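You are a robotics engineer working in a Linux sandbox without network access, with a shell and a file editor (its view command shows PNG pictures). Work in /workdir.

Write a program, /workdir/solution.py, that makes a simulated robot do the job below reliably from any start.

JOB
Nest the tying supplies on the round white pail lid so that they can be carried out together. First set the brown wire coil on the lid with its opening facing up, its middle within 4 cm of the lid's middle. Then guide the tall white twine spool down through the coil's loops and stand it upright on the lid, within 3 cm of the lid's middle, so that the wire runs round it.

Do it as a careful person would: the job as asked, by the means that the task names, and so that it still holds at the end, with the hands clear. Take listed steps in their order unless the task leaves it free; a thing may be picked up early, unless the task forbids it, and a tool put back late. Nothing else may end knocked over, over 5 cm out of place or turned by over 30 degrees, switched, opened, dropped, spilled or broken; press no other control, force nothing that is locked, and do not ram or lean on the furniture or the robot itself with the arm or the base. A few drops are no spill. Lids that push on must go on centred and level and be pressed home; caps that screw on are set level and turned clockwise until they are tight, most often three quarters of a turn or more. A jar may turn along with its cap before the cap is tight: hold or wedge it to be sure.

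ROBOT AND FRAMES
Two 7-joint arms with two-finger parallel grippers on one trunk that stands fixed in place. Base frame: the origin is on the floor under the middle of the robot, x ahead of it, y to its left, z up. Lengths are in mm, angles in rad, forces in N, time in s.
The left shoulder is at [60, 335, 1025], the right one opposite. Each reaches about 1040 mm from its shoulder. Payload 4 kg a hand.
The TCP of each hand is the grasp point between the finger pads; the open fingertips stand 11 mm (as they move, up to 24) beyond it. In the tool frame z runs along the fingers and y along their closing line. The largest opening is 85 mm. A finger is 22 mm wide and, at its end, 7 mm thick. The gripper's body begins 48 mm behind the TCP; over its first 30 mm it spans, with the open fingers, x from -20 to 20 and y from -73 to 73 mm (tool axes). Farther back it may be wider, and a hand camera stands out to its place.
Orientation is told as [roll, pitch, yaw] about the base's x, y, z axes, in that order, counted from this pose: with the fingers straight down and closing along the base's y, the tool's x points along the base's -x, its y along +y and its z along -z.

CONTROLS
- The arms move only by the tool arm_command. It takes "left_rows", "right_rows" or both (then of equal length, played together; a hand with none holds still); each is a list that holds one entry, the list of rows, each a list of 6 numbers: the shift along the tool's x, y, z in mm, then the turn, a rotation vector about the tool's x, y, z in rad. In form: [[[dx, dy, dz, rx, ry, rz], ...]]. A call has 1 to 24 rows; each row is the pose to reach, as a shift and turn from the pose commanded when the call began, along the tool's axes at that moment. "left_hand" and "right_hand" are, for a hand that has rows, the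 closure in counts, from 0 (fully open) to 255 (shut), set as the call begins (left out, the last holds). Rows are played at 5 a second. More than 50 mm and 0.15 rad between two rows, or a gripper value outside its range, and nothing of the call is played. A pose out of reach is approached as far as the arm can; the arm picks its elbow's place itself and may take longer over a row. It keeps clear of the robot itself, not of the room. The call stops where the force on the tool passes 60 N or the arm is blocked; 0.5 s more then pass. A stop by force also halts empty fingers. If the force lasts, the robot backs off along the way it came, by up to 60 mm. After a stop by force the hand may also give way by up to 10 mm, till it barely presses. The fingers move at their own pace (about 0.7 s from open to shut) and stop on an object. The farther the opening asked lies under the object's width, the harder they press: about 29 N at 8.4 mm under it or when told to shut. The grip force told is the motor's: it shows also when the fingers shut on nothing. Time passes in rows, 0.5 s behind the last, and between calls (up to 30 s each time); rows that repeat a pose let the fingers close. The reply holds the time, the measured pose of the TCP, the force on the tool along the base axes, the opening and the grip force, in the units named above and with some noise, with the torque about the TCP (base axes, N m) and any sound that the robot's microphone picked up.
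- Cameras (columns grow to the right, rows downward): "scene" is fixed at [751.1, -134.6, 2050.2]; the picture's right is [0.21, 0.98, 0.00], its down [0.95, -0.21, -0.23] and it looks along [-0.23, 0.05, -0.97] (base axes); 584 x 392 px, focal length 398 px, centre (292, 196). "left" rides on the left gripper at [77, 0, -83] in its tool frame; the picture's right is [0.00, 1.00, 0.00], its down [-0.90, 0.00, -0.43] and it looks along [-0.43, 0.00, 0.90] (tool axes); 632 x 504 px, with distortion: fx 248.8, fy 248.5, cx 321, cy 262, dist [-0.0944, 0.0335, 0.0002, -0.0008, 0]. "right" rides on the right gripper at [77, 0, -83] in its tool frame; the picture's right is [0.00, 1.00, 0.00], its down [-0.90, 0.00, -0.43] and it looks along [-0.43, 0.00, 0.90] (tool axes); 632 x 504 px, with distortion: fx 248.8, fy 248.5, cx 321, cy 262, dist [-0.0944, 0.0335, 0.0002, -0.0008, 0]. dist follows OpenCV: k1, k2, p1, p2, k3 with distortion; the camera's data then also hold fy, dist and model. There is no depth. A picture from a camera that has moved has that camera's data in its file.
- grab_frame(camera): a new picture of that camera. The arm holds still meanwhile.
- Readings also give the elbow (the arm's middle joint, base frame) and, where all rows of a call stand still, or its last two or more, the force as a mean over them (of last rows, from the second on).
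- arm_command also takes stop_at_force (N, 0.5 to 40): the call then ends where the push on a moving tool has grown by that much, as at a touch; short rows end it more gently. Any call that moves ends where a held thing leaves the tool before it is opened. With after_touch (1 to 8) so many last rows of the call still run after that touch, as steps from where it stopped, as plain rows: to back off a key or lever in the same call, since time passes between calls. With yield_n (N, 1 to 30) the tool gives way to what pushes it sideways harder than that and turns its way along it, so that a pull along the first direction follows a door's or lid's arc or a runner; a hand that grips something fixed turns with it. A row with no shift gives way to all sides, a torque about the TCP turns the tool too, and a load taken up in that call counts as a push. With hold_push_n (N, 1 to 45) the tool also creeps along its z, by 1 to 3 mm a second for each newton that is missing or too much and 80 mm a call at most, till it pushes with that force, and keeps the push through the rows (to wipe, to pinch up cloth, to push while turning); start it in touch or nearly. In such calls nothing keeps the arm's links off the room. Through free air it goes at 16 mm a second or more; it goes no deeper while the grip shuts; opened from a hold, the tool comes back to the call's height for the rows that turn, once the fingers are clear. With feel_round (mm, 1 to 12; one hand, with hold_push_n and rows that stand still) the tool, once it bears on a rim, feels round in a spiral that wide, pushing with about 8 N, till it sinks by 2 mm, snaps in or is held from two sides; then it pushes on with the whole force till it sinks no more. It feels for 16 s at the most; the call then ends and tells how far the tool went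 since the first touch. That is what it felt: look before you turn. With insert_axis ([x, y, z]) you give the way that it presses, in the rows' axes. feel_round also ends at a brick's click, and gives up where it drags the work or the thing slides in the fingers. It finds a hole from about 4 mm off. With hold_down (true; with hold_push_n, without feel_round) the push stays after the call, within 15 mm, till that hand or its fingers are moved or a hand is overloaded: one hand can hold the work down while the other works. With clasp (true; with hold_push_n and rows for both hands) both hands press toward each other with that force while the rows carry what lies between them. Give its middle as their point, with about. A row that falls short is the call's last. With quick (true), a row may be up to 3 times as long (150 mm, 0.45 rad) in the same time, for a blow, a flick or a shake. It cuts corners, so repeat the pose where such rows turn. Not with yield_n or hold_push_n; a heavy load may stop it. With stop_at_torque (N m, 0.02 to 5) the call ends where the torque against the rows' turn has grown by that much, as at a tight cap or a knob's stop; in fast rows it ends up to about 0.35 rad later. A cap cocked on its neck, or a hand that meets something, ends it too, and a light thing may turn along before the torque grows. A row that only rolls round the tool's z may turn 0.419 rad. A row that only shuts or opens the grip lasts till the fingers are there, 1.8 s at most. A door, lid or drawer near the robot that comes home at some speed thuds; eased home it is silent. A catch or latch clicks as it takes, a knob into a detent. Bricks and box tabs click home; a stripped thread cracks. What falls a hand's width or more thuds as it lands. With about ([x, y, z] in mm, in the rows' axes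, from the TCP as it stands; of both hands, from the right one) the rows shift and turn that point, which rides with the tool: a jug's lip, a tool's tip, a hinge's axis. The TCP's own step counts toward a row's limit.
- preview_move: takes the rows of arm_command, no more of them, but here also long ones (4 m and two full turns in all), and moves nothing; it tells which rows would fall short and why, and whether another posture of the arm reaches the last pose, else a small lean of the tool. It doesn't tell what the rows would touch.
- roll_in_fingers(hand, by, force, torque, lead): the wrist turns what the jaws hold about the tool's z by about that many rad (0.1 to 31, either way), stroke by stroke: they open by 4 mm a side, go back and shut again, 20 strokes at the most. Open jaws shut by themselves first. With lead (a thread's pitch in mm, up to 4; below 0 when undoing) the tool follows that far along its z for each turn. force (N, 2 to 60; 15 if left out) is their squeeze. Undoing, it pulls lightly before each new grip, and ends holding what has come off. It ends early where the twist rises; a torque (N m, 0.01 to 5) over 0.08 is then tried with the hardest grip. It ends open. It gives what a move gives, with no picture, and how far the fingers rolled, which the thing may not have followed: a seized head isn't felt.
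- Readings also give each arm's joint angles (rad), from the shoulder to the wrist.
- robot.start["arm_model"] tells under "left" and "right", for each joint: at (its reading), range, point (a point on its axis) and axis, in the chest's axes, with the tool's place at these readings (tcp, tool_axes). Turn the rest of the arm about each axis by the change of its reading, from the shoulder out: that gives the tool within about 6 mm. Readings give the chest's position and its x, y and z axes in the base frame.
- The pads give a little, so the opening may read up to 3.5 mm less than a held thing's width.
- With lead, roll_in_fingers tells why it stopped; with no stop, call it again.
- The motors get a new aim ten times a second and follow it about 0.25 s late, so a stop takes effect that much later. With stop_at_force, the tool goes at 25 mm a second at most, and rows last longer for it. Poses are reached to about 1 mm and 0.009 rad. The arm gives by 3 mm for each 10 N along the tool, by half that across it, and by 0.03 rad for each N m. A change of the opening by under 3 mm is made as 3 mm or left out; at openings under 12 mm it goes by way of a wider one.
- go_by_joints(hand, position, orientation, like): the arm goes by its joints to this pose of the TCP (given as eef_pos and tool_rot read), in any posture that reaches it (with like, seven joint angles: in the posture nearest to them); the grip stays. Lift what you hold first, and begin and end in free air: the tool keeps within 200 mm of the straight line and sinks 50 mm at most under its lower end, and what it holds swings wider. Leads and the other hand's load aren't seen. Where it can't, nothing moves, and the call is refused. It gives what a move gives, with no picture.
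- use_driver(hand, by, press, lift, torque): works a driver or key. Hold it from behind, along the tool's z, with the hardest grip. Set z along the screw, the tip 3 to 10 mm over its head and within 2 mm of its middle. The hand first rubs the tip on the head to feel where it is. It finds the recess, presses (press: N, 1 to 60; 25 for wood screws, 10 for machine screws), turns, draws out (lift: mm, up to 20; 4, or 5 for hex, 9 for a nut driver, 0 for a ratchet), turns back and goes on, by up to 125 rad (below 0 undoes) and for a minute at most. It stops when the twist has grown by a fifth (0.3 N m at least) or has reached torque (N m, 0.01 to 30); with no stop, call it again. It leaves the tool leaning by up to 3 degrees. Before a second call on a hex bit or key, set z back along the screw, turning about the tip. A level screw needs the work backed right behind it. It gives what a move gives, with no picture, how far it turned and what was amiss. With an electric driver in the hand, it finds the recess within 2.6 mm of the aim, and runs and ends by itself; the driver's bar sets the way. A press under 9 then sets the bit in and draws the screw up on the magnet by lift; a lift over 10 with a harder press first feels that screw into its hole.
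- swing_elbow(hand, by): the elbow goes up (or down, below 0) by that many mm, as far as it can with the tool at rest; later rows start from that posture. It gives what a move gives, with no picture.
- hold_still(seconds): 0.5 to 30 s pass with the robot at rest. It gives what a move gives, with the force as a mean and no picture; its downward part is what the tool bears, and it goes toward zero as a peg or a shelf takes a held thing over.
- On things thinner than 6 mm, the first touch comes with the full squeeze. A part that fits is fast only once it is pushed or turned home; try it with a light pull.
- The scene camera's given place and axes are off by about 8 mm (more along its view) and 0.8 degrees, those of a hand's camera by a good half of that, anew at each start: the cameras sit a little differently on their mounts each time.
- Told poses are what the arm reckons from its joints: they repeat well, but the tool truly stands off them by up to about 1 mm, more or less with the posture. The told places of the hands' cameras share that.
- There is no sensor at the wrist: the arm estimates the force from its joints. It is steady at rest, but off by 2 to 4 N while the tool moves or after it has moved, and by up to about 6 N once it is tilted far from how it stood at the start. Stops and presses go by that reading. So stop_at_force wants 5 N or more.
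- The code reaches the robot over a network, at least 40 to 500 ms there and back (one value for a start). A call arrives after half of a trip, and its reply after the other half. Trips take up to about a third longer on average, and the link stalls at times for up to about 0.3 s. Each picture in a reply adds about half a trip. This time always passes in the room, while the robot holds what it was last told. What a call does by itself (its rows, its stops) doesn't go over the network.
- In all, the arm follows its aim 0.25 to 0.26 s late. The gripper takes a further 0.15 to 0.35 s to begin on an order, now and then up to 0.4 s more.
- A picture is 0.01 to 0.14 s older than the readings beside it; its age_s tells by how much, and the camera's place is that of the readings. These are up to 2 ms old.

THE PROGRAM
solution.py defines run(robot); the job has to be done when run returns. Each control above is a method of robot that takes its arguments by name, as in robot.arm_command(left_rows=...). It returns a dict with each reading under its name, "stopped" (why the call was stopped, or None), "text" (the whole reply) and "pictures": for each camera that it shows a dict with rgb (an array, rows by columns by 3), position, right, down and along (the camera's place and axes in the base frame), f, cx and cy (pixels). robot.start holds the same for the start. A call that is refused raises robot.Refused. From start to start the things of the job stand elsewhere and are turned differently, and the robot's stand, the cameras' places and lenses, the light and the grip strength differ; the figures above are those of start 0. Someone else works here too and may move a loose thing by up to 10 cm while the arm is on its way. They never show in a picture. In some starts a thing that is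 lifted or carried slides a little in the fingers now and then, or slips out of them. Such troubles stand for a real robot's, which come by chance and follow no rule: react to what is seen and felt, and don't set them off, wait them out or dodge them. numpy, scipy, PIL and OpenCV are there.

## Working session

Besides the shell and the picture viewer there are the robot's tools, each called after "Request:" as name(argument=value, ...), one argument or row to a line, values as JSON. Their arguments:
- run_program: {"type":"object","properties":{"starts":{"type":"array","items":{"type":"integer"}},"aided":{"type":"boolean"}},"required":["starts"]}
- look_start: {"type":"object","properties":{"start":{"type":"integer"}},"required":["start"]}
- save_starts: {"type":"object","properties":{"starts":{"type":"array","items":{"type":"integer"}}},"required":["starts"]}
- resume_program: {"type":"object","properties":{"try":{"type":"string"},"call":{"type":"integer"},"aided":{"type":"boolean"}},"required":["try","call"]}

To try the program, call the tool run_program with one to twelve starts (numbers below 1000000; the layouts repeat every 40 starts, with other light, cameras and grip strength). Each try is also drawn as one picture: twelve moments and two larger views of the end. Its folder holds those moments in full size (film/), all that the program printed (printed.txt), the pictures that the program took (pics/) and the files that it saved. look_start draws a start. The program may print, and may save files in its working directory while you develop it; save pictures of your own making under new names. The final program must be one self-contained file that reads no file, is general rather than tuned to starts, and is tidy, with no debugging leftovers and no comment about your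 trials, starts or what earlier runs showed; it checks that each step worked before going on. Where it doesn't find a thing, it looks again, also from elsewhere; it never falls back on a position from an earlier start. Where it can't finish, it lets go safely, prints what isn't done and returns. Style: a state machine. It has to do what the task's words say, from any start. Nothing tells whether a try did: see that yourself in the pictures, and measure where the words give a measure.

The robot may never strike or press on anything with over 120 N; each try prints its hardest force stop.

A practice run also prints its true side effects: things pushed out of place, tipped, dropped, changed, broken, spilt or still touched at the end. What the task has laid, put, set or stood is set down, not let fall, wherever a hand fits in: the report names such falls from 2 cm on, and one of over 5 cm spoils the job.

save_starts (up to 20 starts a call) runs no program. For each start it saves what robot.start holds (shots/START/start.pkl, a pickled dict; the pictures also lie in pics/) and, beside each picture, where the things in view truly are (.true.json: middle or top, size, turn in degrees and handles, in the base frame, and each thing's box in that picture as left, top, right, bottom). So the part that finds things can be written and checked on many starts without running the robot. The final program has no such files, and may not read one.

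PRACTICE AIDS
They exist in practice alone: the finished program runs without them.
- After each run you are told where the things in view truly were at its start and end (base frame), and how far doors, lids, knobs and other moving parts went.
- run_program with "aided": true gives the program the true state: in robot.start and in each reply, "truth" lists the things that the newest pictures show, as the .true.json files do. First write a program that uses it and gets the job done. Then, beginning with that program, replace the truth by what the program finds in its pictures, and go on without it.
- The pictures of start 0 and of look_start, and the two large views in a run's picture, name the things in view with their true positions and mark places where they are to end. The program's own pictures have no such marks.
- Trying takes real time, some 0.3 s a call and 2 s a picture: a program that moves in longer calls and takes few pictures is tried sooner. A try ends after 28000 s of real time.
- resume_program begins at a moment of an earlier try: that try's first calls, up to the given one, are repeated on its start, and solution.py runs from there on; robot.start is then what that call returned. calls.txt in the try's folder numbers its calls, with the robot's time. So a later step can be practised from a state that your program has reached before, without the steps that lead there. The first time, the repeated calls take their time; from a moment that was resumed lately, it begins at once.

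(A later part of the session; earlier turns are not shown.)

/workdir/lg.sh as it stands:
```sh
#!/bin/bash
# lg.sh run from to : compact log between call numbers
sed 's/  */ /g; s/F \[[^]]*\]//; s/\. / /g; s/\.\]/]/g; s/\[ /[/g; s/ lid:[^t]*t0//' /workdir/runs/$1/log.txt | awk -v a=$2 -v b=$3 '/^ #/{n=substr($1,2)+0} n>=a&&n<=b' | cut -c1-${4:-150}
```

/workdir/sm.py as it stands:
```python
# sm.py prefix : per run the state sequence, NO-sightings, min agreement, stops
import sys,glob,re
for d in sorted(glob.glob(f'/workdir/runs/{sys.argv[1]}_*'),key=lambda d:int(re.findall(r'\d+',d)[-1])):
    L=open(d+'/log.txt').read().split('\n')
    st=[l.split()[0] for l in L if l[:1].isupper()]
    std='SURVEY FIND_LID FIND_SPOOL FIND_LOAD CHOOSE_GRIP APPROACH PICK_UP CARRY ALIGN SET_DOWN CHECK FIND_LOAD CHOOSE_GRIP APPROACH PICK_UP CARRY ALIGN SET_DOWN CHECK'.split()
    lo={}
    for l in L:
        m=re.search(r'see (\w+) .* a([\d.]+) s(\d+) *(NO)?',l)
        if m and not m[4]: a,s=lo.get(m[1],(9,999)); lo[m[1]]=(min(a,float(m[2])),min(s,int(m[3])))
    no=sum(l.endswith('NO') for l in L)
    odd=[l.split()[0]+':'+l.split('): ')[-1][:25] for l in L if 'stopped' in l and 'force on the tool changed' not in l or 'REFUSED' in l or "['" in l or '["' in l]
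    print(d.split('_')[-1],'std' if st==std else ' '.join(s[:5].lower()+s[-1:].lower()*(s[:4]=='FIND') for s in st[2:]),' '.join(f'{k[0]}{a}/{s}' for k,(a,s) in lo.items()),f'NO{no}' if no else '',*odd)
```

Request:
run_program(
  starts=[40,41,42,43,84,45,46,47,48,49],
)

```text
start 40: the program ran to its end; ended at 147 s after 54 calls; force stops 0; side effects: none; picture: runs/021_start40/film.png
truly, at the start (base frame, mm): wire coil middle [759.0, -362.0, 933.0], turned 66.0 degrees; pail lid middle [649.0, 17.0, 872.0], turned -75.0 degrees; twine spool middle [545.0, 413.0, 947.0], turned -122.0 degrees
truly, at the end (base frame, mm): wire coil middle [649.0, 19.0, 957.0], turned 66.0 degrees; pail lid middle [649.0, 17.0, 872.0], turned -74.0 degrees; twine spool middle [650.0, 19.0, 971.0], turned -115.0 degrees; glass stirring rod middle [789.0, 322.0, 864.0], turned -173.0 degrees; tag roll middle [820.0, 478.0, 885.0], turned -175.0 degrees; fuel beaker middle [878.0, 162.0, 908.0], turned -85.0 degrees
truly, parts that move: tube spinner switch turns from 0 (shut) to 70 (open) degrees: 0 at the start, 0 to 0 on the way, 0 at the end; stirrer hotplate stir switch turns from 0 (shut) to 70 (open) degrees: 0 at the start, 0 to 0 on the way, 0 at the end; stirrer hotplate heat dial turns from 0 (shut) to 140 (open) degrees: 0 at the start, 0 to 0 on the way, 0 at the end; acidity meter switch slides from 0 (shut) to 12 (open) mm: -0 at the start, -0 to -0 on the way, -0 at the end
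Done: the coil lies on the lid and the spool stands inside it.

start 41: the program ran to its end; ended at 124 s after 51 calls; force stops 0; side effects: none; picture: runs/021_start41/film.png
truly, at the start (base frame, mm): wire coil middle [631.0, -417.0, 933.0], turned -32.0 degrees; pail lid middle [600.0, 112.0, 872.0], turned 91.0 degrees; twine spool middle [658.0, 391.0, 947.0], turned 105.0 degrees
truly, at the end (base frame, mm): wire coil middle [602.0, 114.0, 957.0], turned 73.0 degrees; pail lid middle [600.0, 112.0, 872.0], turned 91.0 degrees; twine spool middle [601.0, 108.0, 971.0], turned 106.0 degrees; glass stirring rod middle [777.0, 336.0, 864.0], turned -178.0 degrees; tag roll middle [822.0, 488.0, 885.0], turned 180.0 degrees; lye beaker middle [842.0, -32.0, 895.0], turned -90.0 degrees
truly, parts that move: stirrer hotplate heat dial turns from 0 (shut) to 140 (open) degrees: 0 at the start, 0 to 0 on the way, 0 at the end; stirrer hotplate stir switch turns from 0 (shut) to 70 (open) degrees: 0 at the start, 0 to 0 on the way, 0 at the end; flow cup cock turns from 0 (shut) to 90 (open) degrees: -0 at the start, -0 to -0 on the way, -0 at the end; acidity meter switch slides from 0 (shut) to 12 (open) mm: -0 at the start, -0 to -0 on the way, -0 at the end; bench scale tare key slides from 0 (shut) to 5 (open) mm: -0 at the start, -0 to -0 on the way, -0 at the end; label printer print key slides from 0 (shut) to 5 (open) mm: -0 at the start, -0 to -0 on the way, -0 at the end
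Done: the coil lies on the lid and the spool stands inside it.

start 42: the program ran to its end; ended at 133 s after 50 calls; force stops 0; side effects: none; picture: runs/021_start42/film.png
truly, at the start (base frame, mm): wire coil middle [694.0, -447.0, 933.0], turned -114.0 degrees; pail lid middle [560.0, 5.0, 872.0], turned 58.0 degrees; twine spool middle [462.0, 472.0, 947.0], turned 13.0 degrees; glass stirring rod middle [694.0, 332.0, 864.0], turned -171.0 degrees; fuel beaker middle [788.0, 174.0, 908.0], turned -83.0 degrees
truly, at the end (base frame, mm): wire coil middle [560.0, 7.0, 957.0], turned -99.0 degrees; pail lid middle [560.0, 5.0, 872.0], turned 58.0 degrees; twine spool middle [560.0, 4.0, 971.0], turned -47.0 degrees; glass stirring rod middle [694.0, 332.0, 864.0], turned -171.0 degrees; tag roll middle [722.0, 488.0, 885.0], turned -173.0 degrees; fuel beaker middle [788.0, 174.0, 908.0], turned -83.0 degrees
truly, parts that move: acidity meter switch slides from 0 (shut) to 12 (open) mm: -0 at the start, -0 to -0 on the way, -0 at the end; stirrer hotplate stir switch turns from 0 (shut) to 70 (open) degrees: 0 at the start, 0 to 0 on the way, 0 at the end
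Done: the coil lies on the lid and the spool stands inside it.

start 43: the program ran to its end; ended at 142 s after 51 calls; force stops 0; side effects: none; picture: runs/021_start43/film.png
truly, at the start (base frame, mm): wire coil middle [738.0, -463.0, 933.0], turned -55.0 degrees; pail lid middle [711.0, 45.0, 872.0], turned -159.0 degrees; twine spool middle [636.0, 476.0, 947.0], turned -113.0 degrees
truly, at the end (base frame, mm): wire coil middle [711.0, 44.0, 957.0], turned -55.0 degrees; pail lid middle [711.0, 45.0, 872.0], turned -159.0 degrees; twine spool middle [712.0, 44.0, 971.0], turned -143.0 degrees; glass stirring rod middle [820.0, 308.0, 864.0], turned -176.0 degrees; tag roll middle [859.0, 463.0, 885.0], turned -178.0 degrees; fuel beaker middle [903.0, 144.0, 908.0], turned -88.0 degrees; lye beaker middle [901.0, -56.0, 895.0], turned -88.0 degrees; magnetic stir bar middle [925.0, -145.0, 864.0], turned -98.0 degrees
truly, parts that move: tube spinner switch turns from 0 (shut) to 70 (open) degrees: 0 at the start, 0 to 0 on the way, 0 at the end; stirrer hotplate stir switch turns from 0 (shut) to 70 (open) degrees: 0 at the start, 0 to 0 on the way, 0 at the end; stirrer hotplate heat dial turns from 0 (shut) to 140 (open) degrees: 0 at the start, 0 to 0 on the way, 0 at the end; acidity meter switch slides from 0 (shut) to 12 (open) mm: -0 at the start, -0 to -0 on the way, -0 at the end; bench scale tare key slides from 0 (shut) to 5 (open) mm: -0 at the start, -0 to -0 on the way, -0 at the end; label printer print key slides from 0 (shut) to 5 (open) mm: -0 at the start, -0 to -0 on the way, -0 at the end; flow cup cock turns from 0 (shut) to 90 (open) degrees: -0 at the start, -0 to -0 on the way, -0 at the end
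Done: the coil lies on the lid and the spool stands inside it.

start 84: the program ran to its end; ended at 134 s after 50 calls; force stops 0; side effects: none; picture: runs/021_start84/film.png
truly, at the start (base frame, mm): wire coil middle [483.0, -446.0, 933.0], turned -143.0 degrees; pail lid middle [524.0, -3.0, 872.0], turned 57.0 degrees; twine spool middle [568.0, 405.0, 947.0], turned -119.0 degrees; lye beaker middle [701.0, -137.0, 895.0], turned -96.0 degrees; magnetic stir bar middle [711.0, -229.0, 864.0], turned -106.0 degrees; methanol beaker middle [780.0, -246.0, 908.0], turned -96.0 degrees; glass stirring rod middle [673.0, 235.0, 864.0], turned 176.0 degrees
truly, at the end (base frame, mm): wire coil middle [520.0, 0.0, 957.0], turned -99.0 degrees; pail lid middle [524.0, -3.0, 872.0], turned 57.0 degrees; twine spool middle [527.0, -5.0, 971.0], turned -139.0 degrees; glass stirring rod middle [673.0, 235.0, 864.0], turned 176.0 degrees; lye beaker middle [701.0, -137.0, 895.0], turned -96.0 degrees; magnetic stir bar middle [711.0, -229.0, 864.0], turned -106.0 degrees; tag roll middle [733.0, 382.0, 885.0], turned 174.0 degrees; methanol beaker middle [780.0, -246.0, 908.0], turned -96.0 degrees; fuel beaker middle [731.0, 61.0, 908.0], turned -96.0 degrees
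truly, parts that move: acidity meter switch slides from 0 (shut) to 12 (open) mm: -0 at the start, -0 to -0 on the way, -0 at the end; bench scale tare key slides from 0 (shut) to 5 (open) mm: -0 at the start, -0 to -0 on the way, -0 at the end; label printer print key slides from 0 (shut) to 5 (open) mm: -0 at the start, -0 to -0 on the way, -0 at the end; stirrer hotplate stir switch turns from 0 (shut) to 70 (open) degrees: 0 at the start, 0 to 0 on the way, 0 at the end; flow cup cock turns from 0 (shut) to 90 (open) degrees: -0 at the start, -0 to -0 on the way, -0 at the end; stirrer hotplate heat dial turns from 0 (shut) to 140 (open) degrees: 0 at the start, 0 to 0 on the way, 0 at the end
Done: the coil lies on the lid and the spool stands inside it.

start 45: the program ran to its end; ended at 140 s after 51 calls; force stops 0; side effects: none; picture: runs/021_start45/film.png
truly, at the start (base frame, mm): wire coil middle [466.0, -408.0, 933.0], turned 125.0 degrees; pail lid middle [410.0, -24.0, 872.0], turned -166.0 degrees; twine spool middle [432.0, 308.0, 947.0], turned 10.0 degrees; fuel beaker middle [648.0, 67.0, 908.0], turned -90.0 degrees; glass stirring rod middle [574.0, 234.0, 864.0], turned -178.0 degrees; lye beaker middle [638.0, -133.0, 895.0], turned -90.0 degrees; catch beaker middle [749.0, 156.0, 908.0], turned -90.0 degrees; oil beaker middle [738.0, -44.0, 908.0], turned -90.0 degrees; tag roll middle [619.0, 387.0, 885.0], turned 180.0 degrees; magnetic stir bar middle [657.0, -223.0, 864.0], turned -100.0 degrees; methanol beaker middle [727.0, -234.0, 908.0], turned -90.0 degrees
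truly, at the end (base frame, mm): wire coil middle [410.0, -20.0, 957.0], turned 110.0 degrees; pail lid middle [410.0, -23.0, 872.0], turned -166.0 degrees; twine spool middle [410.0, -28.0, 971.0], turned -34.0 degrees; glass stirring rod middle [574.0, 234.0, 864.0], turned -178.0 degrees; tag roll middle [619.0, 387.0, 885.0], turned 180.0 degrees; lye beaker middle [638.0, -133.0, 895.0], turned -90.0 degrees; magnetic stir bar middle [657.0, -223.0, 864.0], turned -100.0 degrees
truly, parts that move: stirrer hotplate heat dial turns from 0 (shut) to 140 (open) degrees: 0 at the start, 0 to 0 on the way, 0 at the end; stirrer hotplate stir switch turns from 0 (shut) to 70 (open) degrees: 0 at the start, 0 to 0 on the way, 0 at the end; flow cup cock turns from 0 (shut) to 90 (open) degrees: -0 at the start, -0 to -0 on the way, -0 at the end; label printer print key slides from 0 (shut) to 5 (open) mm: -0 at the start, -0 to -0 on the way, -0 at the end; acidity meter switch slides from 0 (shut) to 12 (open) mm: -0 at the start, -0 to -0 on the way, -0 at the end; bench scale tare key slides from 0 (shut) to 5 (open) mm: -0 at the start, -0 to -0 on the way, -0 at the end
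Done: the coil lies on the lid and the spool stands inside it.

start 46: the program ran to its end; ended at 157 s after 52 calls; force stops 0; side effects: none; picture: runs/021_start46/film.png
truly, at the start (base frame, mm): wire coil middle [418.0, -441.0, 933.0], turned -144.0 degrees; pail lid middle [426.0, 35.0, 872.0], turned -105.0 degrees; twine spool middle [423.0, 510.0, 947.0], turned -110.0 degrees; glass stirring rod middle [610.0, 268.0, 864.0], turned 178.0 degrees; fuel beaker middle [672.0, 95.0, 908.0], turned -94.0 degrees; lye beaker middle [648.0, -103.0, 895.0], turned -94.0 degrees; tag roll middle [666.0, 417.0, 885.0], turned 176.0 degrees; catch beaker middle [779.0, 178.0, 908.0], turned -94.0 degrees; magnetic stir bar middle [661.0, -195.0, 864.0], turned -104.0 degrees; oil beaker middle [754.0, -21.0, 908.0], turned -94.0 degrees
truly, at the end (base frame, mm): wire coil middle [426.0, 38.0, 957.0], turned -100.0 degrees; pail lid middle [426.0, 35.0, 872.0], turned -105.0 degrees; twine spool middle [428.0, 33.0, 971.0], turned -108.0 degrees; glass stirring rod middle [610.0, 268.0, 864.0], turned 178.0 degrees; lye beaker middle [648.0, -103.0, 895.0], turned -94.0 degrees; magnetic stir bar middle [661.0, -195.0, 864.0], turned -104.0 degrees; tag roll middle [666.0, 417.0, 885.0], turned 176.0 degrees
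truly, parts that move: acidity meter switch slides from 0 (shut) to 12 (open) mm: -0 at the start, -0 to -0 on the way, -0 at the end
Done: the coil lies on the lid and the spool stands inside it.

start 47: the program ran to its end; ended at 169 s after 69 calls; force stops 0; side effects: none; picture: runs/021_start47/film.png
truly, at the start (base frame, mm): wire coil middle [460.0, -533.0, 933.0], turned 23.0 degrees; pail lid middle [403.0, -38.0, 872.0], turned 163.0 degrees; twine spool middle [375.0, 289.0, 947.0], turned 98.0 degrees; glass stirring rod middle [582.0, 199.0, 864.0], turned 180.0 degrees; fuel beaker middle [649.0, 29.0, 908.0], turned -92.0 degrees; catch beaker middle [753.0, 114.0, 908.0], turned -92.0 degrees; tag roll middle [633.0, 350.0, 885.0], turned 178.0 degrees; lye beaker middle [631.0, -170.0, 895.0], turned -92.0 degrees; oil beaker middle [734.0, -85.0, 908.0], turned -92.0 degrees; magnetic stir bar middle [647.0, -261.0, 864.0], turned -102.0 degrees
truly, at the end (base frame, mm): wire coil middle [402.0, -33.0, 957.0], turned 83.0 degrees; pail lid middle [403.0, -38.0, 872.0], turned 163.0 degrees; twine spool middle [400.0, -48.0, 971.0], turned 68.0 degrees; glass stirring rod middle [582.0, 199.0, 864.0], turned 180.0 degrees; tag roll middle [633.0, 350.0, 885.0], turned 178.0 degrees; lye beaker middle [631.0, -170.0, 895.0], turned -92.0 degrees; magnetic stir bar middle [647.0, -261.0, 864.0], turned -102.0 degrees
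truly, parts that move: stirrer hotplate heat dial turns from 0 (shut) to 140 (open) degrees: 0 at the start, 0 to 0 on the way, 0 at the end; stirrer hotplate stir switch turns from 0 (shut) to 70 (open) degrees: 0 at the start, 0 to 0 on the way, 0 at the end; burette stopcock turns from 0 (shut) to 90 (open) degrees: -0 at the start, -0 to -0 on the way, -0 at the end; flow cup cock turns from 0 (shut) to 90 (open) degrees: -0 at the start, -0 to -0 on the way, -0 at the end; label printer print key slides from 0 (shut) to 5 (open) mm: -0 at the start, -0 to -0 on the way, -0 at the end; acidity meter switch slides from 0 (shut) to 12 (open) mm: -0 at the start, -0 to -0 on the way, -0 at the end; tube spinner switch turns from 0 (shut) to 70 (open) degrees: 0 at the start, 0 to 0 on the way, 0 at the end
Done: the coil lies on the lid and the spool stands inside it.

start 48: the program ran to its end; ended at 132 s after 49 calls; force stops 0; side effects: none; picture: runs/021_start48/film.png
truly, at the start (base frame, mm): wire coil middle [480.0, -267.0, 933.0], turned 70.0 degrees; pail lid middle [427.0, 227.0, 872.0], turned -84.0 degrees; twine spool middle [662.0, 405.0, 947.0], turned 48.0 degrees; lye beaker middle [672.0, 7.0, 895.0], turned -84.0 degrees; magnetic stir bar middle [701.0, -80.0, 864.0], turned -94.0 degrees; glass stirring rod middle [570.0, 366.0, 864.0], turned -172.0 degrees
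truly, at the end (base frame, mm): wire coil middle [427.0, 228.0, 956.0], turned 70.0 degrees; pail lid middle [427.0, 227.0, 872.0], turned -84.0 degrees; twine spool middle [429.0, 227.0, 971.0], turned 48.0 degrees; tag roll middle [599.0, 522.0, 885.0], turned -174.0 degrees; glass stirring rod middle [570.0, 366.0, 864.0], turned -172.0 degrees; acidity meter switch middle [581.0, 699.0, 886.0], slid to -0.0 (shut 0.0, open 12.0); acidity meter middle [573.0, 770.0, 871.0], turned -174.0 degrees; lye beaker middle [672.0, 7.0, 895.0], turned -84.0 degrees
truly, parts that move: acidity meter switch slides from 0 (shut) to 12 (open) mm: -0 at the start, -0 to -0 on the way, -0 at the end; label printer print key slides from 0 (shut) to 5 (open) mm: -0 at the start, -0 to -0 on the way, -0 at the end; burette stopcock turns from 0 (shut) to 90 (open) degrees: -0 at the start, -0 to -0 on the way, -0 at the end; stirrer hotplate heat dial turns from 0 (shut) to 140 (open) degrees: 0 at the start, 0 to 0 on the way, 0 at the end; flow cup cock turns from 0 (shut) to 90 (open) degrees: -0 at the start, -0 to -0 on the way, -0 at the end; stirrer hotplate stir switch turns from 0 (shut) to 70 (open) degrees: 0 at the start, 0 to 0 on the way, 0 at the end; bench scale tare key slides from 0 (shut) to 5 (open) mm: -0 at the start, -0 to -0 on the way, -0 at the end; label printer lid turns from 0 (shut) to 95 (open) degrees: -0 at the start, -0 to -0 on the way, -0 at the end
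Done: the coil lies on the lid and the spool stands inside it.

start 49: the program ran to its end; ended at 156 s after 50 calls; force stops 0; side effects: none; picture: runs/021_start49/film.png
truly, at the start (base frame, mm): wire coil middle [491.0, -344.0, 933.0], turned -80.0 degrees; pail lid middle [479.0, 18.0, 872.0], turned -150.0 degrees; twine spool middle [615.0, 436.0, 947.0], turned 143.0 degrees; lye beaker middle [694.0, -189.0, 895.0], turned -96.0 degrees; magnetic stir bar middle [704.0, -281.0, 864.0], turned -106.0 degrees; fuel beaker middle [725.0, 9.0, 908.0], turned -96.0 degrees; methanol beaker middle [773.0, -298.0, 908.0], turned -96.0 degrees; oil beaker middle [803.0, -110.0, 908.0], turned -96.0 degrees
truly, at the end (base frame, mm): wire coil middle [477.0, 18.0, 956.0], turned -64.0 degrees; pail lid middle [479.0, 18.0, 872.0], turned -150.0 degrees; twine spool middle [481.0, 15.0, 971.0], turned 128.0 degrees; lye beaker middle [694.0, -189.0, 895.0], turned -96.0 degrees; glass stirring rod middle [668.0, 183.0, 864.0], turned 176.0 degrees; magnetic stir bar middle [704.0, -281.0, 864.0], turned -106.0 degrees; tag roll middle [728.0, 330.0, 885.0], turned 174.0 degrees
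truly, parts that move: bench scale tare key slides from 0 (shut) to 5 (open) mm: -0 at the start, -0 to -0 on the way, -0 at the end; acidity meter switch slides from 0 (shut) to 12 (open) mm: -0 at the start, -0 to -0 on the way, -0 at the end; label printer print key slides from 0 (shut) to 5 (open) mm: -0 at the start, -0 to -0 on the way, -0 at the end
Done: the coil lies on the lid and the spool stands inside it.
```

```bash
cd /workdir && python3 sm.py 021 | cut -c1-330; ./lg.sh 021_start47 36 69 120 | grep -v "go_by\|plan (\|look\|see coil" | head -50
```

```text
start40 std l0.78/42 s0.7/41 c0.92/62 
start41 std l0.93/50 s0.63/52 c0.94/49 
start42 std l0.9/43 s0.83/51 c0.92/54 
start43 std l0.9/56 s0.7/62 c0.97/45 
start45 std l0.91/48 s0.93/58 c0.89/56 
start46 std l0.84/44 s0.81/43 c0.9/55 
start47 std l0.86/51 s0.87/48 c0.79/48 NO9
start48 std l0.92/49 s0.8/39 c0.93/55 
start49 std l0.9/56 s0.93/61 c0.95/58 
start84 std l0.73/40 s0.94/62 c0.94/63 
 see lid (402,-36,860 l0 h0) a0.89 s80 
 #37 arm_c right t95 [487.1 -100 974.4] w 4.8  
 #38 arm_c right t96 [482.6 -45 971.7] w 4.8  
ALIGN coil right
 see lid (402,-36,860 l0 h0) a0.86 s63 
SET_DOWN coil right
 #40 arm_c right t98 [482.6 -45.6 958.5] w 4.8  
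 #41 arm_c right t101 [483.3 -45.4 931.1] w 4.8  stopped in row 10 (right hand): the force on the tool changed by as muc
 #42 arm_c right t103 [482.3 -45.3 931.4] w 52.4  
 #43 arm_c right t106 [463.8 -42.7 1049.9] w 52.4  
 #44 arm_c right t108 [425.7 -74.2 1150 ] w 52.4  
 #45 arm_c right t110 [425.5 -74.3 1150.2] w 85.3  
CHECK coil right
 see lid (402,-36,860 l0 h0) a0.96 s66 
FIND_LOAD spool right
 see spool (375,289,860 l0 h-0) a0.98 s88 
CHOOSE_GRIP spool right
APPROACH spool left
 #51 arm_c left t133 [359.5 346.4 1096.1] w 85.3  
 see spool (374,290,860 l0 h0) a0.89 s80 
 #53 arm_c left t135 [366.1 318.6 1043.9] w 85.3  
 see spool (374,291,860 l0 h-0) a0.94 s85 
 #55 arm_c left t139 [373.9 291.2 992 ] w 85.3  
PICK_UP spool left
 #56 arm_c left t141 [374.3 291.5 992.3] w 79.2  
 #57 arm_c left t142 [373.9 291.5 1020.5] w 79.2  
CARRY spool left
 see lid (402,-45,860 l0 h0) a1.00 s64 
 #59 arm_c left t144 [382.9 190.9 1020 ] w 79.2  
 #60 arm_c left t147 [381 191.6 1201.3] w 79.2  
 #61 arm_c left t150 [401 -45.4 1201 ] w 79.2  
ALIGN spool left
 see lid (401,-45,860 l0 h0) a1.00 s66 
SET_DOWN spool left
 #63 arm_c left t158 [401.6 -44.7 1043.6] w 79.2  
 #64 arm_c left t160 [401.2 -45 1016.3] w 79.2  stopped in row 10 (left hand): the force on the tool changed by as much 
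 #65 arm_c left t162 [401.3 -43.9 1016.2] w 85.3  
 #66 arm_c left t165 [418.1 13.7 1120.4] w 85.3  
CHECK spool left
 see lid (402,-44,860 l0 h0) a1.00 s53 
 see lid (401,-44,860 l0 h0) a0.96 s51 
 see spool (400,-49,884 l0 h0) a0.87 s48 
```

Request:
run_program(
  starts=[50,51,52,93,54,55,56,57,58,59],
)

```text
start 50: the program ran to its end; ended at 131 s after 52 calls; force stops 0; side effects: none; picture: runs/022_start50/film.png
truly, at the start (base frame, mm): wire coil middle [525.0, -434.0, 933.0], turned 108.0 degrees; pail lid middle [396.0, 38.0, 872.0], turned -17.0 degrees; twine spool middle [492.0, 462.0, 947.0], turned -3.0 degrees; lye beaker middle [640.0, -104.0, 895.0], turned -88.0 degrees; glass stirring rod middle [565.0, 261.0, 864.0], turned -176.0 degrees; fuel beaker middle [645.0, 96.0, 908.0], turned -88.0 degrees; magnetic stir bar middle [663.0, -194.0, 864.0], turned -98.0 degrees; methanol beaker middle [733.0, -202.0, 908.0], turned -88.0 degrees; oil beaker middle [738.0, -11.0, 908.0], turned -88.0 degrees; catch beaker middle [742.0, 189.0, 908.0], turned -88.0 degrees; tag roll middle [605.0, 415.0, 885.0], turned -178.0 degrees; stirrer hotplate stir switch middle [829.0, -104.0, 898.0], turned to 0.0 degrees (shut 0.0, open 70.0); stirrer hotplate heat dial middle [832.0, -194.0, 898.0], turned to 0.0 degrees (shut 0.0, open 140.0)
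truly, at the end (base frame, mm): wire coil middle [394.0, 43.0, 957.0], turned 109.0 degrees; pail lid middle [396.0, 38.0, 872.0], turned -17.0 degrees; twine spool middle [397.0, 30.0, 971.0], turned -60.0 degrees; glass stirring rod middle [565.0, 261.0, 864.0], turned -176.0 degrees; tag roll middle [605.0, 415.0, 885.0], turned -178.0 degrees; lye beaker middle [640.0, -104.0, 895.0], turned -88.0 degrees
truly, parts that move: stirrer hotplate stir switch turns from 0 (shut) to 70 (open) degrees: 0 at the start, 0 to 0 on the way, 0 at the end; stirrer hotplate heat dial turns from 0 (shut) to 140 (open) degrees: 0 at the start, 0 to 0 on the way, 0 at the end; acidity meter switch slides from 0 (shut) to 12 (open) mm: -0 at the start, -0 to -0 on the way, -0 at the end; tube spinner switch turns from 0 (shut) to 70 (open) degrees: 0 at the start, 0 to 0 on the way, 0 at the end; flow cup cock turns from 0 (shut) to 90 (open) degrees: -0 at the start, -0 to -0 on the way, -0 at the end; label printer print key slides from 0 (shut) to 5 (open) mm: -0 at the start, -0 to -0 on the way, -0 at the end; bench scale tare key slides from 0 (shut) to 5 (open) mm: -0 at the start, -0 to -0 on the way, -0 at the end
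Done: the coil lies on the lid and the spool stands inside it.

start 51: the program ran to its end; ended at 133 s after 50 calls; force stops 0; side effects: none; picture: runs/022_start51/film.png
truly, at the start (base frame, mm): wire coil middle [575.0, -488.0, 933.0], turned -35.0 degrees; pail lid middle [507.0, -52.0, 872.0], turned 11.0 degrees; twine spool middle [398.0, 305.0, 947.0], turned 140.0 degrees; fuel beaker middle [675.0, 123.0, 908.0], turned -85.0 degrees; glass stirring rod middle [585.0, 283.0, 864.0], turned -173.0 degrees; lye beaker middle [683.0, -77.0, 895.0], turned -85.0 degrees; catch beaker middle [766.0, 222.0, 908.0], turned -85.0 degrees; oil beaker middle [775.0, 22.0, 908.0], turned -85.0 degrees; tag roll middle [615.0, 439.0, 885.0], turned -175.0 degrees
truly, at the end (base frame, mm): wire coil middle [508.0, -50.0, 957.0], turned -80.0 degrees; pail lid middle [507.0, -52.0, 872.0], turned 11.0 degrees; twine spool middle [509.0, -55.0, 971.0], turned 140.0 degrees; glass stirring rod middle [585.0, 283.0, 864.0], turned -173.0 degrees; fuel beaker middle [675.0, 123.0, 908.0], turned -85.0 degrees; tag roll middle [615.0, 439.0, 885.0], turned -175.0 degrees; catch beaker middle [766.0, 222.0, 908.0], turned -85.0 degrees; magnetic stir bar middle [711.0, -165.0, 864.0], turned -95.0 degrees; lye beaker middle [683.0, -77.0, 895.0], turned -85.0 degrees
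truly, parts that move: tube spinner switch turns from 0 (shut) to 70 (open) degrees: 0 at the start, 0 to 0 on the way, 0 at the end; stirrer hotplate stir switch turns from 0 (shut) to 70 (open) degrees: 0 at the start, 0 to 0 on the way, 0 at the end; acidity meter switch slides from 0 (shut) to 12 (open) mm: -0 at the start, -0 to -0 on the way, -0 at the end; stirrer hotplate heat dial turns from 0 (shut) to 140 (open) degrees: 0 at the start, 0 to 0 on the way, 0 at the end; flow cup cock turns from 0 (shut) to 90 (open) degrees: -0 at the start, -0 to -0 on the way, -0 at the end
Done: the coil lies on the lid and the spool stands inside it.

start 52: the program ran to its end; ended at 184 s after 74 calls; force stops 0; side effects: none; picture: runs/022_start52/film.png
truly, at the start (base frame, mm): wire coil middle [505.0, -466.0, 933.0], turned -177.0 degrees; pail lid middle [472.0, 193.0, 872.0], turned 56.0 degrees; twine spool middle [470.0, 405.0, 947.0], turned -97.0 degrees; glass stirring rod middle [643.0, 211.0, 864.0], turned -179.0 degrees; fuel beaker middle [715.0, 42.0, 908.0], turned -91.0 degrees; tag roll middle [690.0, 363.0, 885.0], turned 179.0 degrees; lye beaker middle [702.0, -158.0, 895.0], turned -91.0 degrees
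truly, at the end (base frame, mm): wire coil middle [472.0, 195.0, 956.0], turned -119.0 degrees; pail lid middle [472.0, 193.0, 872.0], turned 56.0 degrees; twine spool middle [480.0, 191.0, 971.0], turned -136.0 degrees; acidity meter switch middle [693.0, 541.0, 886.0], slid to -0.0 (shut 0.0, open 12.0); lye beaker middle [702.0, -158.0, 895.0], turned -91.0 degrees; tag roll middle [690.0, 363.0, 885.0], turned 179.0 degrees; acidity meter middle [694.0, 611.0, 871.0], turned 179.0 degrees; fuel beaker middle [715.0, 42.0, 908.0], turned -91.0 degrees
truly, parts that move: acidity meter switch slides from 0 (shut) to 12 (open) mm: -0 at the start, -0 to -0 on the way, -0 at the end; stirrer hotplate heat dial turns from 0 (shut) to 140 (open) degrees: 0 at the start, 0 to 0 on the way, 0 at the end; bench scale tare key slides from 0 (shut) to 5 (open) mm: -0 at the start, -0 to -0 on the way, -0 at the end
Done: the coil lies on the lid and the spool stands inside it.

start 93: the program ran to its end; ended at 169 s after 51 calls; force stops 0; side effects: none; picture: runs/022_start93/film.png
truly, at the start (base frame, mm): wire coil middle [419.0, -110.0, 933.0], turned -86.0 degrees; pail lid middle [434.0, 196.0, 872.0], turned -95.0 degrees; twine spool middle [456.0, 463.0, 947.0], turned 76.0 degrees; lye beaker middle [681.0, 1.0, 895.0], turned -83.0 degrees; magnetic stir bar middle [711.0, -86.0, 864.0], turned -93.0 degrees; fuel beaker middle [667.0, 201.0, 908.0], turned -83.0 degrees; glass stirring rod middle [573.0, 359.0, 864.0], turned -171.0 degrees; tag roll middle [600.0, 515.0, 885.0], turned -173.0 degrees
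truly, at the end (base frame, mm): wire coil middle [434.0, 198.0, 956.0], turned -86.0 degrees; pail lid middle [434.0, 196.0, 872.0], turned -95.0 degrees; twine spool middle [434.0, 196.0, 971.0], turned 47.0 degrees; tag roll middle [600.0, 515.0, 885.0], turned -173.0 degrees; glass stirring rod middle [573.0, 359.0, 864.0], turned -171.0 degrees; acidity meter switch middle [579.0, 692.0, 886.0], slid to -0.0 (shut 0.0, open 12.0); acidity meter middle [570.0, 762.0, 871.0], turned -173.0 degrees; lye beaker middle [681.0, 1.0, 895.0], turned -83.0 degrees
truly, parts that move: acidity meter switch slides from 0 (shut) to 12 (open) mm: -0 at the start, -0 to -0 on the way, -0 at the end; label printer print key slides from 0 (shut) to 5 (open) mm: -0 at the start, -0 to -0 on the way, -0 at the end; bench scale tare key slides from 0 (shut) to 5 (open) mm: -0 at the start, -0 to -0 on the way, -0 at the end
Done: the coil lies on the lid and the spool stands inside it.

start 54: the program ran to its end; ended at 154 s after 51 calls; force stops 0; side effects: none; picture: runs/022_start54/film.png
truly, at the start (base frame, mm): wire coil middle [452.0, -318.0, 933.0], turned -57.0 degrees; pail lid middle [452.0, 87.0, 872.0], turned -73.0 degrees; twine spool middle [555.0, 424.0, 947.0], turned -142.0 degrees; lye beaker middle [682.0, -120.0, 895.0], turned -96.0 degrees; magnetic stir bar middle [693.0, -211.0, 864.0], turned -106.0 degrees; glass stirring rod middle [652.0, 252.0, 864.0], turned 176.0 degrees; methanol beaker middle [762.0, -228.0, 908.0], turned -96.0 degrees; fuel beaker middle [711.0, 78.0, 908.0], turned -96.0 degrees; oil beaker middle [790.0, -40.0, 908.0], turned -96.0 degrees; tag roll middle [712.0, 400.0, 885.0], turned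 174.0 degrees
truly, at the end (base frame, mm): wire coil middle [452.0, 87.0, 956.0], turned -73.0 degrees; pail lid middle [452.0, 87.0, 872.0], turned -73.0 degrees; twine spool middle [452.0, 83.0, 971.0], turned -159.0 degrees; lye beaker middle [682.0, -120.0, 895.0], turned -96.0 degrees; glass stirring rod middle [652.0, 252.0, 864.0], turned 176.0 degrees; magnetic stir bar middle [693.0, -211.0, 864.0], turned -106.0 degrees; tag roll middle [712.0, 400.0, 885.0], turned 174.0 degrees
truly, parts that move: acidity meter switch slides from 0 (shut) to 12 (open) mm: -0 at the start, -0 to -0 on the way, -0 at the end; bench scale tare key slides from 0 (shut) to 5 (open) mm: -0 at the start, -0 to -0 on the way, -0 at the end; label printer print key slides from 0 (shut) to 5 (open) mm: -0 at the start, -0 to -0 on the way, -0 at the end
Done: the coil lies on the lid and the spool stands inside it.

start 55: the program ran to its end; ended at 145 s after 51 calls; force stops 0; side effects: none; picture: runs/022_start55/film.png
truly, at the start (base frame, mm): wire coil middle [535.0, -413.0, 933.0], turned -65.0 degrees; pail lid middle [450.0, 235.0, 872.0], turned 12.0 degrees; twine spool middle [474.0, 466.0, 947.0], turned -67.0 degrees; lye beaker middle [679.0, -17.0, 895.0], turned -87.0 degrees; magnetic stir bar middle [704.0, -106.0, 864.0], turned -97.0 degrees; methanol beaker middle [774.0, -112.0, 908.0], turned -87.0 degrees; glass stirring rod middle [595.0, 346.0, 864.0], turned -175.0 degrees; fuel beaker middle [678.0, 183.0, 908.0], turned -87.0 degrees; oil beaker middle [774.0, 78.0, 908.0], turned -87.0 degrees
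truly, at the end (base frame, mm): wire coil middle [450.0, 239.0, 956.0], turned -94.0 degrees; pail lid middle [450.0, 235.0, 872.0], turned 12.0 degrees; twine spool middle [450.0, 233.0, 971.0], turned -82.0 degrees; tag roll middle [631.0, 501.0, 885.0], turned -177.0 degrees; acidity meter switch middle [622.0, 679.0, 886.0], slid to -0.0 (shut 0.0, open 12.0); glass stirring rod middle [595.0, 346.0, 864.0], turned -175.0 degrees; lye beaker middle [679.0, -17.0, 895.0], turned -87.0 degrees; acidity meter middle [618.0, 749.0, 871.0], turned -177.0 degrees
truly, parts that move: acidity meter switch slides from 0 (shut) to 12 (open) mm: -0 at the start, -0 to -0 on the way, -0 at the end; bench scale tare key slides from 0 (shut) to 5 (open) mm: -0 at the start, -0 to -0 on the way, -0 at the end; label printer print key slides from 0 (shut) to 5 (open) mm: -0 at the start, -0 to -0 on the way, -0 at the end
Done: the coil lies on the lid and the spool stands inside it.

start 56: the program ran to its end; ended at 155 s after 50 calls; force stops 0; side effects: none; picture: runs/022_start56/film.png
truly, at the start (base frame, mm): wire coil middle [498.0, -236.0, 933.0], turned -109.0 degrees; pail lid middle [403.0, 66.0, 872.0], turned 98.0 degrees; twine spool middle [380.0, 465.0, 947.0], turned -122.0 degrees; lye beaker middle [675.0, -91.0, 895.0], turned -88.0 degrees; magnetic stir bar middle [699.0, -180.0, 864.0], turned -98.0 degrees; fuel beaker middle [677.0, 110.0, 908.0], turned -88.0 degrees; glass stirring rod middle [595.0, 274.0, 864.0], turned -176.0 degrees; methanol beaker middle [769.0, -187.0, 908.0], turned -88.0 degrees; oil beaker middle [771.0, 3.0, 908.0], turned -88.0 degrees; tag roll middle [633.0, 428.0, 885.0], turned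 -178.0 degrees
truly, at the end (base frame, mm): wire coil middle [404.0, 68.0, 956.0], turned -109.0 degrees; pail lid middle [403.0, 66.0, 872.0], turned 98.0 degrees; twine spool middle [402.0, 62.0, 971.0], turned -126.0 degrees; glass stirring rod middle [595.0, 274.0, 864.0], turned -176.0 degrees; tag roll middle [633.0, 428.0, 885.0], turned -178.0 degrees
truly, parts that move: acidity meter switch slides from 0 (shut) to 12 (open) mm: -0 at the start, -0 to -0 on the way, -0 at the end
Done: the coil lies on the lid and the spool stands inside it.

start 57: the program ran to its end; ended at 161 s after 69 calls; force stops 0; side effects: none; picture: runs/022_start57/film.png
truly, at the start (base frame, mm): wire coil middle [503.0, -456.0, 933.0], turned -80.0 degrees; pail lid middle [441.0, -57.0, 872.0], turned -57.0 degrees; twine spool middle [515.0, 380.0, 947.0], turned 78.0 degrees; fuel beaker middle [667.0, 103.0, 908.0], turned -92.0 degrees; glass stirring rod middle [598.0, 274.0, 864.0], turned 180.0 degrees; lye beaker middle [649.0, -96.0, 895.0], turned -92.0 degrees; oil beaker middle [752.0, -10.0, 908.0], turned -92.0 degrees; magnetic stir bar middle [665.0, -187.0, 864.0], turned -102.0 degrees; catch beaker middle [770.0, 189.0, 908.0], turned -92.0 degrees; methanol beaker middle [735.0, -200.0, 908.0], turned -92.0 degrees; tag roll middle [649.0, 424.0, 885.0], turned 178.0 degrees
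truly, at the end (base frame, mm): wire coil middle [441.0, -52.0, 957.0], turned -80.0 degrees; pail lid middle [441.0, -57.0, 872.0], turned -57.0 degrees; twine spool middle [441.0, -62.0, 971.0], turned 86.0 degrees; glass stirring rod middle [598.0, 274.0, 864.0], turned 180.0 degrees; fuel beaker middle [667.0, 103.0, 908.0], turned -92.0 degrees; magnetic stir bar middle [665.0, -187.0, 864.0], turned -102.0 degrees; tag roll middle [649.0, 424.0, 885.0], turned 178.0 degrees
truly, parts that move: acidity meter switch slides from 0 (shut) to 12 (open) mm: -0 at the start, -0 to -0 on the way, -0 at the end; bench scale tare key slides from 0 (shut) to 5 (open) mm: -0 at the start, -0 to -0 on the way, -0 at the end; label printer print key slides from 0 (shut) to 5 (open) mm: -0 at the start, -0 to -0 on the way, -0 at the end; flow cup cock turns from 0 (shut) to 90 (open) degrees: -0 at the start, -0 to -0 on the way, -0 at the end; stirrer hotplate stir switch turns from 0 (shut) to 70 (open) degrees: 0 at the start, 0 to 0 on the way, 0 at the end; stirrer hotplate heat dial turns from 0 (shut) to 140 (open) degrees: 0 at the start, 0 to 0 on the way, 0 at the end
Done: the coil lies on the lid and the spool stands inside it.

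start 58: the program ran to its end; ended at 135 s after 50 calls; force stops 0; side effects: none; picture: runs/022_start58/film.png
truly, at the start (base frame, mm): wire coil middle [486.0, -486.0, 933.0], turned -44.0 degrees; pail lid middle [418.0, 7.0, 872.0], turned 106.0 degrees; twine spool middle [434.0, 220.0, 947.0], turned -82.0 degrees; lye beaker middle [669.0, -137.0, 895.0], turned -93.0 degrees; fuel beaker middle [689.0, 62.0, 908.0], turned -93.0 degrees; glass stirring rod middle [622.0, 233.0, 864.0], turned 179.0 degrees; magnetic stir bar middle [685.0, -228.0, 864.0], turned -103.0 degrees
truly, at the end (base frame, mm): wire coil middle [417.0, 12.0, 957.0], turned -59.0 degrees; pail lid middle [418.0, 7.0, 872.0], turned 106.0 degrees; twine spool middle [417.0, 4.0, 971.0], turned -82.0 degrees; glass stirring rod middle [622.0, 233.0, 864.0], turned 179.0 degrees; tag roll middle [674.0, 384.0, 885.0], turned 177.0 degrees
truly, parts that move: tube spinner switch turns from 0 (shut) to 70 (open) degrees: 0 at the start, 0 to 0 on the way, 0 at the end; acidity meter switch slides from 0 (shut) to 12 (open) mm: -0 at the start, -0 to -0 on the way, -0 at the end
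Done: the coil lies on the lid and the spool stands inside it.

start 59: the program ran to its end; ended at 132 s after 50 calls; force stops 0; side effects: none; picture: runs/022_start59/film.png
truly, at the start (base frame, mm): wire coil middle [446.0, -539.0, 933.0], turned 165.0 degrees; pail lid middle [509.0, -84.0, 872.0], turned 89.0 degrees; twine spool middle [430.0, 209.0, 947.0], turned 171.0 degrees; fuel beaker middle [668.0, 90.0, 908.0], turned -91.0 degrees; glass stirring rod middle [595.0, 258.0, 864.0], turned -179.0 degrees; lye beaker middle [656.0, -110.0, 895.0], turned -91.0 degrees; oil beaker middle [757.0, -21.0, 908.0], turned -91.0 degrees; catch beaker middle [769.0, 179.0, 908.0], turned -91.0 degrees; flow cup cock middle [899.0, 71.0, 1028.0], turned to -0.0 degrees (shut 0.0, open 90.0); magnetic stir bar middle [675.0, -200.0, 864.0], turned -101.0 degrees; methanol beaker middle [745.0, -211.0, 908.0], turned -91.0 degrees; stirrer hotplate stir switch middle [845.0, -117.0, 898.0], turned to 0.0 degrees (shut 0.0, open 70.0); tag roll middle [642.0, 410.0, 885.0], turned 179.0 degrees; label printer print key middle [866.0, 272.0, 905.0], slid to -0.0 (shut 0.0, open 5.0)
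truly, at the end (base frame, mm): wire coil middle [511.0, -83.0, 956.0], turned 91.0 degrees; pail lid middle [510.0, -84.0, 872.0], turned 89.0 degrees; twine spool middle [508.0, -91.0, 971.0], turned 171.0 degrees; glass stirring rod middle [595.0, 258.0, 864.0], turned -179.0 degrees; fuel beaker middle [668.0, 90.0, 908.0], turned -91.0 degrees; tag roll middle [642.0, 410.0, 885.0], turned 179.0 degrees; magnetic stir bar middle [675.0, -200.0, 864.0], turned -101.0 degrees; titration beaker middle [743.0, -421.0, 898.0], turned -91.0 degrees; lye beaker middle [656.0, -110.0, 895.0], turned -91.0 degrees; sealed oil tube middle [721.0, -571.0, 919.0], turned 179.0 degrees; catch beaker middle [769.0, 179.0, 908.0], turned -91.0 degrees; methanol beaker middle [745.0, -211.0, 908.0], turned -91.0 degrees
truly, parts that move: flow cup cock turns from 0 (shut) to 90 (open) degrees: -0 at the start, -0 to -0 on the way, -0 at the end; stirrer hotplate stir switch turns from 0 (shut) to 70 (open) degrees: 0 at the start, 0 to 0 on the way, 0 at the end; label printer print key slides from 0 (shut) to 5 (open) mm: -0 at the start, -0 to -0 on the way, -0 at the end; stirrer hotplate heat dial turns from 0 (shut) to 140 (open) degrees: 0 at the start, 0 to 0 on the way, 0 at the end; acidity meter switch slides from 0 (shut) to 12 (open) mm: -0 at the start, -0 to -0 on the way, -0 at the end
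Done: the coil lies on the lid and the spool stands inside it.
```

```bash
cd /workdir && python3 sm.py 022 | cut -c1-330; grep -B1 -h "NO$" runs/021_start47/log.txt runs/022_start57/log.txt | grep -v "^--" | sed 's/  */ /g' | paste - - | cut -c1-90; ./lg.sh 022_start52 26 74 110 | grep -v "go_by\|plan (\|look\|see coil\|see lid\| w 8[45]" | head -40
```

```text
start50 std l0.86/53 s0.82/46 c0.95/63 
start51 std l0.93/53 s0.7/43 c0.92/52 
start52 find_l find_d choos appro pick_ carry align set_d check find_d choos appro pick_ carry recov check find_d choos appro pick_ carry align set_d check l0.88/46 s0.84/62 c0.9/53  #26:    #26 arm_c right t72 [ #27:    #27 arm_c right t73 [ #29:    #29 arm_c right t76 [ #45:the held thing left the t
start54 std l0.95/52 s0.86/58 c0.9/60 
start55 std l0.82/54 s0.81/59 c0.9/65 
start56 std l0.88/50 s0.82/56 c0.94/49 
start57 find_l find_d choos appro pick_ carry align set_d check find_d choos appro pick_ carry recov check find_d choos appro pick_ carry align set_d check l0.83/54 s0.84/62 c0.91/65 
start58 std l0.83/56 s0.97/65 c0.91/61 
start59 std l0.96/46 s0.98/57 c0.91/53 
start93 std l0.98/51 s0.8/58 c0.94/65 
 #5 look right	 see spool (836,-137,896 l100 h0) a0.50 s53 NO
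 #7 look right	 see spool (815,-174,893 l76 h-0) a0.38 s40 NO
 #9 look right	 see spool (853,-230,897 l78 h0) a0.42 s44 NO
 #11 look right	 see spool (716,-304,896 l101 h-0) a0.43 s46 NO
 #13 look right	 see spool (706,-471,900 l79 h0) a0.29 s17 NO
 #15 look right	 see spool (393,-117,884 l0 h-0) a0.51 s18 NO
 #17 look right	 see spool (722,-264,860 l0 h-0) a0.43 s29 NO
 #19 look left	 see spool (739,-87,896 l77 h-0) a0.33 s35 NO
 #21 look right	 see spool (707,-275,860 l0 h0) a0.52 s13 NO
 #26 arm_c right t72 [415.8 236.6 1008.4] w 52.5  ['right hand out of reach, approached as far as the arm can:
 #27 arm_c right t73 [415.8 235.9 1010 ] w 52.5  ['right hand out of reach, approached as far as the arm can: 
CHECK coil right
FIND_LOAD spool right
 see spool (470,405,860 l0 h-0) a0.90 s81 
CHOOSE_GRIP spool right
APPROACH spool left
 see spool (468,405,860 l0 h0) a0.86 s67 
 see spool (467,406,860 l0 h0) a0.88 s67 
PICK_UP spool left
 #41 arm_c left t111 [468 406 987.1] w 79.7  
 #42 arm_c left t112 [467.4 406.1 1014.3] w 79.7  
CARRY spool left
 #44 arm_c left t115 [467.3 405.7 1014 ] w 79.7  
 #45 arm_c left t117 [467.2 405.8 1161.9] w 57.9  stopped in row 8 (left hand): the held thing left the tool; 
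RECOVER spool left
 #46 arm_c left t118 [467 405.8 1161.6] w 0.0  
CHECK spool left
FIND_LOAD spool left
 see spool (472,403,860 l0 h0) a0.91 s82 
CHOOSE_GRIP spool left
APPROACH spool left
 see spool (470,403,860 l0 h0) a0.86 s67 
 see spool (469,404,860 l0 h0) a0.84 s62 
PICK_UP spool left
 #60 arm_c left t154 [469.5 404 986.8] w 79.4  
 #61 arm_c left t157 [469.6 404.4 1015.1] w 78.7  
CARRY spool left
 #63 arm_c left t159 [469.4 404.6 1015.1] w 78.7  
 #64 arm_c left t162 [468.5 403.7 1194.5] w 78.1  
 #65 arm_c left t165 [471.7 190.1 1194.9] w 78.1  
ALIGN spool left
SET_DOWN spool left
 #67 arm_c left t173 [471.7 190.3 1040.9] w 78.1  stopped in row 17 (left hand): the force on the tool changed
 #68 arm_c left t175 [471.7 190.7 1040.9] w 78.1  stopped in row 2 (left hand): the force on the tool changed 
CHECK spool left
 see spool (482,194,884 l0 h-0) a1.00 s62 
```

```bash
cd /workdir && ./lg.sh 022_start52 17 31 260 | grep -v "look\|see "; grep -h "out of reach" runs/0{13,15,16,17,18,19,20,21,22}_*/log.txt | wc -l;  grep -l "out of reach" runs/0{15,16,17,18,19,20,21,22}_*/log.txt; grep -l REFUSED runs/0{15,16,17,18,19,20,21,22}_*/log.txt; sed -n 38,46p runs/022_start52/calls.txt | cut -c1-250
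```

```text
 plan (array([0.7, -81.3, 47.1]), array([-0.1, -0.2, -1 ]), 60, array([-0.3, 0.3, -0.1, 1.7, -0.2, 1 , 0.4]))
 #18 arm_c right t56 [413.3 111.5 965.9] w 4.8  
 #19 arm_c right t58 [398.7 229.9 970.8] w 4.8  
ALIGN coil right
 #21 arm_c right t63 [406.3 242.5 971.8] w 4.8  
SET_DOWN coil right
 #23 arm_c right t65 [406.1 241.4 958.9] w 4.8  
 #24 arm_c right t68 [406.2 241.6 931.3] w 4.8  stopped in row 10 (right hand): the force on the tool changed by as much as 
 #25 arm_c right t70 [405.7 241.9 931.2] w 52.5  
 #26 arm_c right t72 [415.8 236.6 1008.4] w 52.5  ['right hand out of reach, approached as far as the arm can: row 7 (row 7: joint 4 at its end (1 is at the shoul']
 #27 arm_c right t73 [415.8 235.9 1010 ] w 52.5  ['right hand out of reach, approached as far as the arm can: row 1 (row 1: joint 4 at its end (1 is at the shoul']
 #28 arm_c right t75 [415.7 236 1009.9] w 85.1  
CHECK coil right
 #29 arm_c right t76 [415.8 235.2 1013.3] w 85.1  ['right hand out of reach, approached as far as the arm can: row 1 (row 1: joint 4 at its end (1 is at the shoul']
 #30 go_by right t82 [362.8 -86.6 1125.3] w 85.1  
FIND_LOAD spool right
5
runs/019_start10/log.txt
runs/020_start22/log.txt
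runs/022_start52/log.txt
runs/017_start9/log.txt
runs/018_start9/log.txt
38 104.2 s grab_frame
39 105.6 s arm_command
40 108.9 s arm_command
41 110.8 s arm_command
42 112.2 s arm_command
43 112.5 s grab_frame
44 114.7 s arm_command
45 117.0 s arm_command
46 118.4 s arm_command
```

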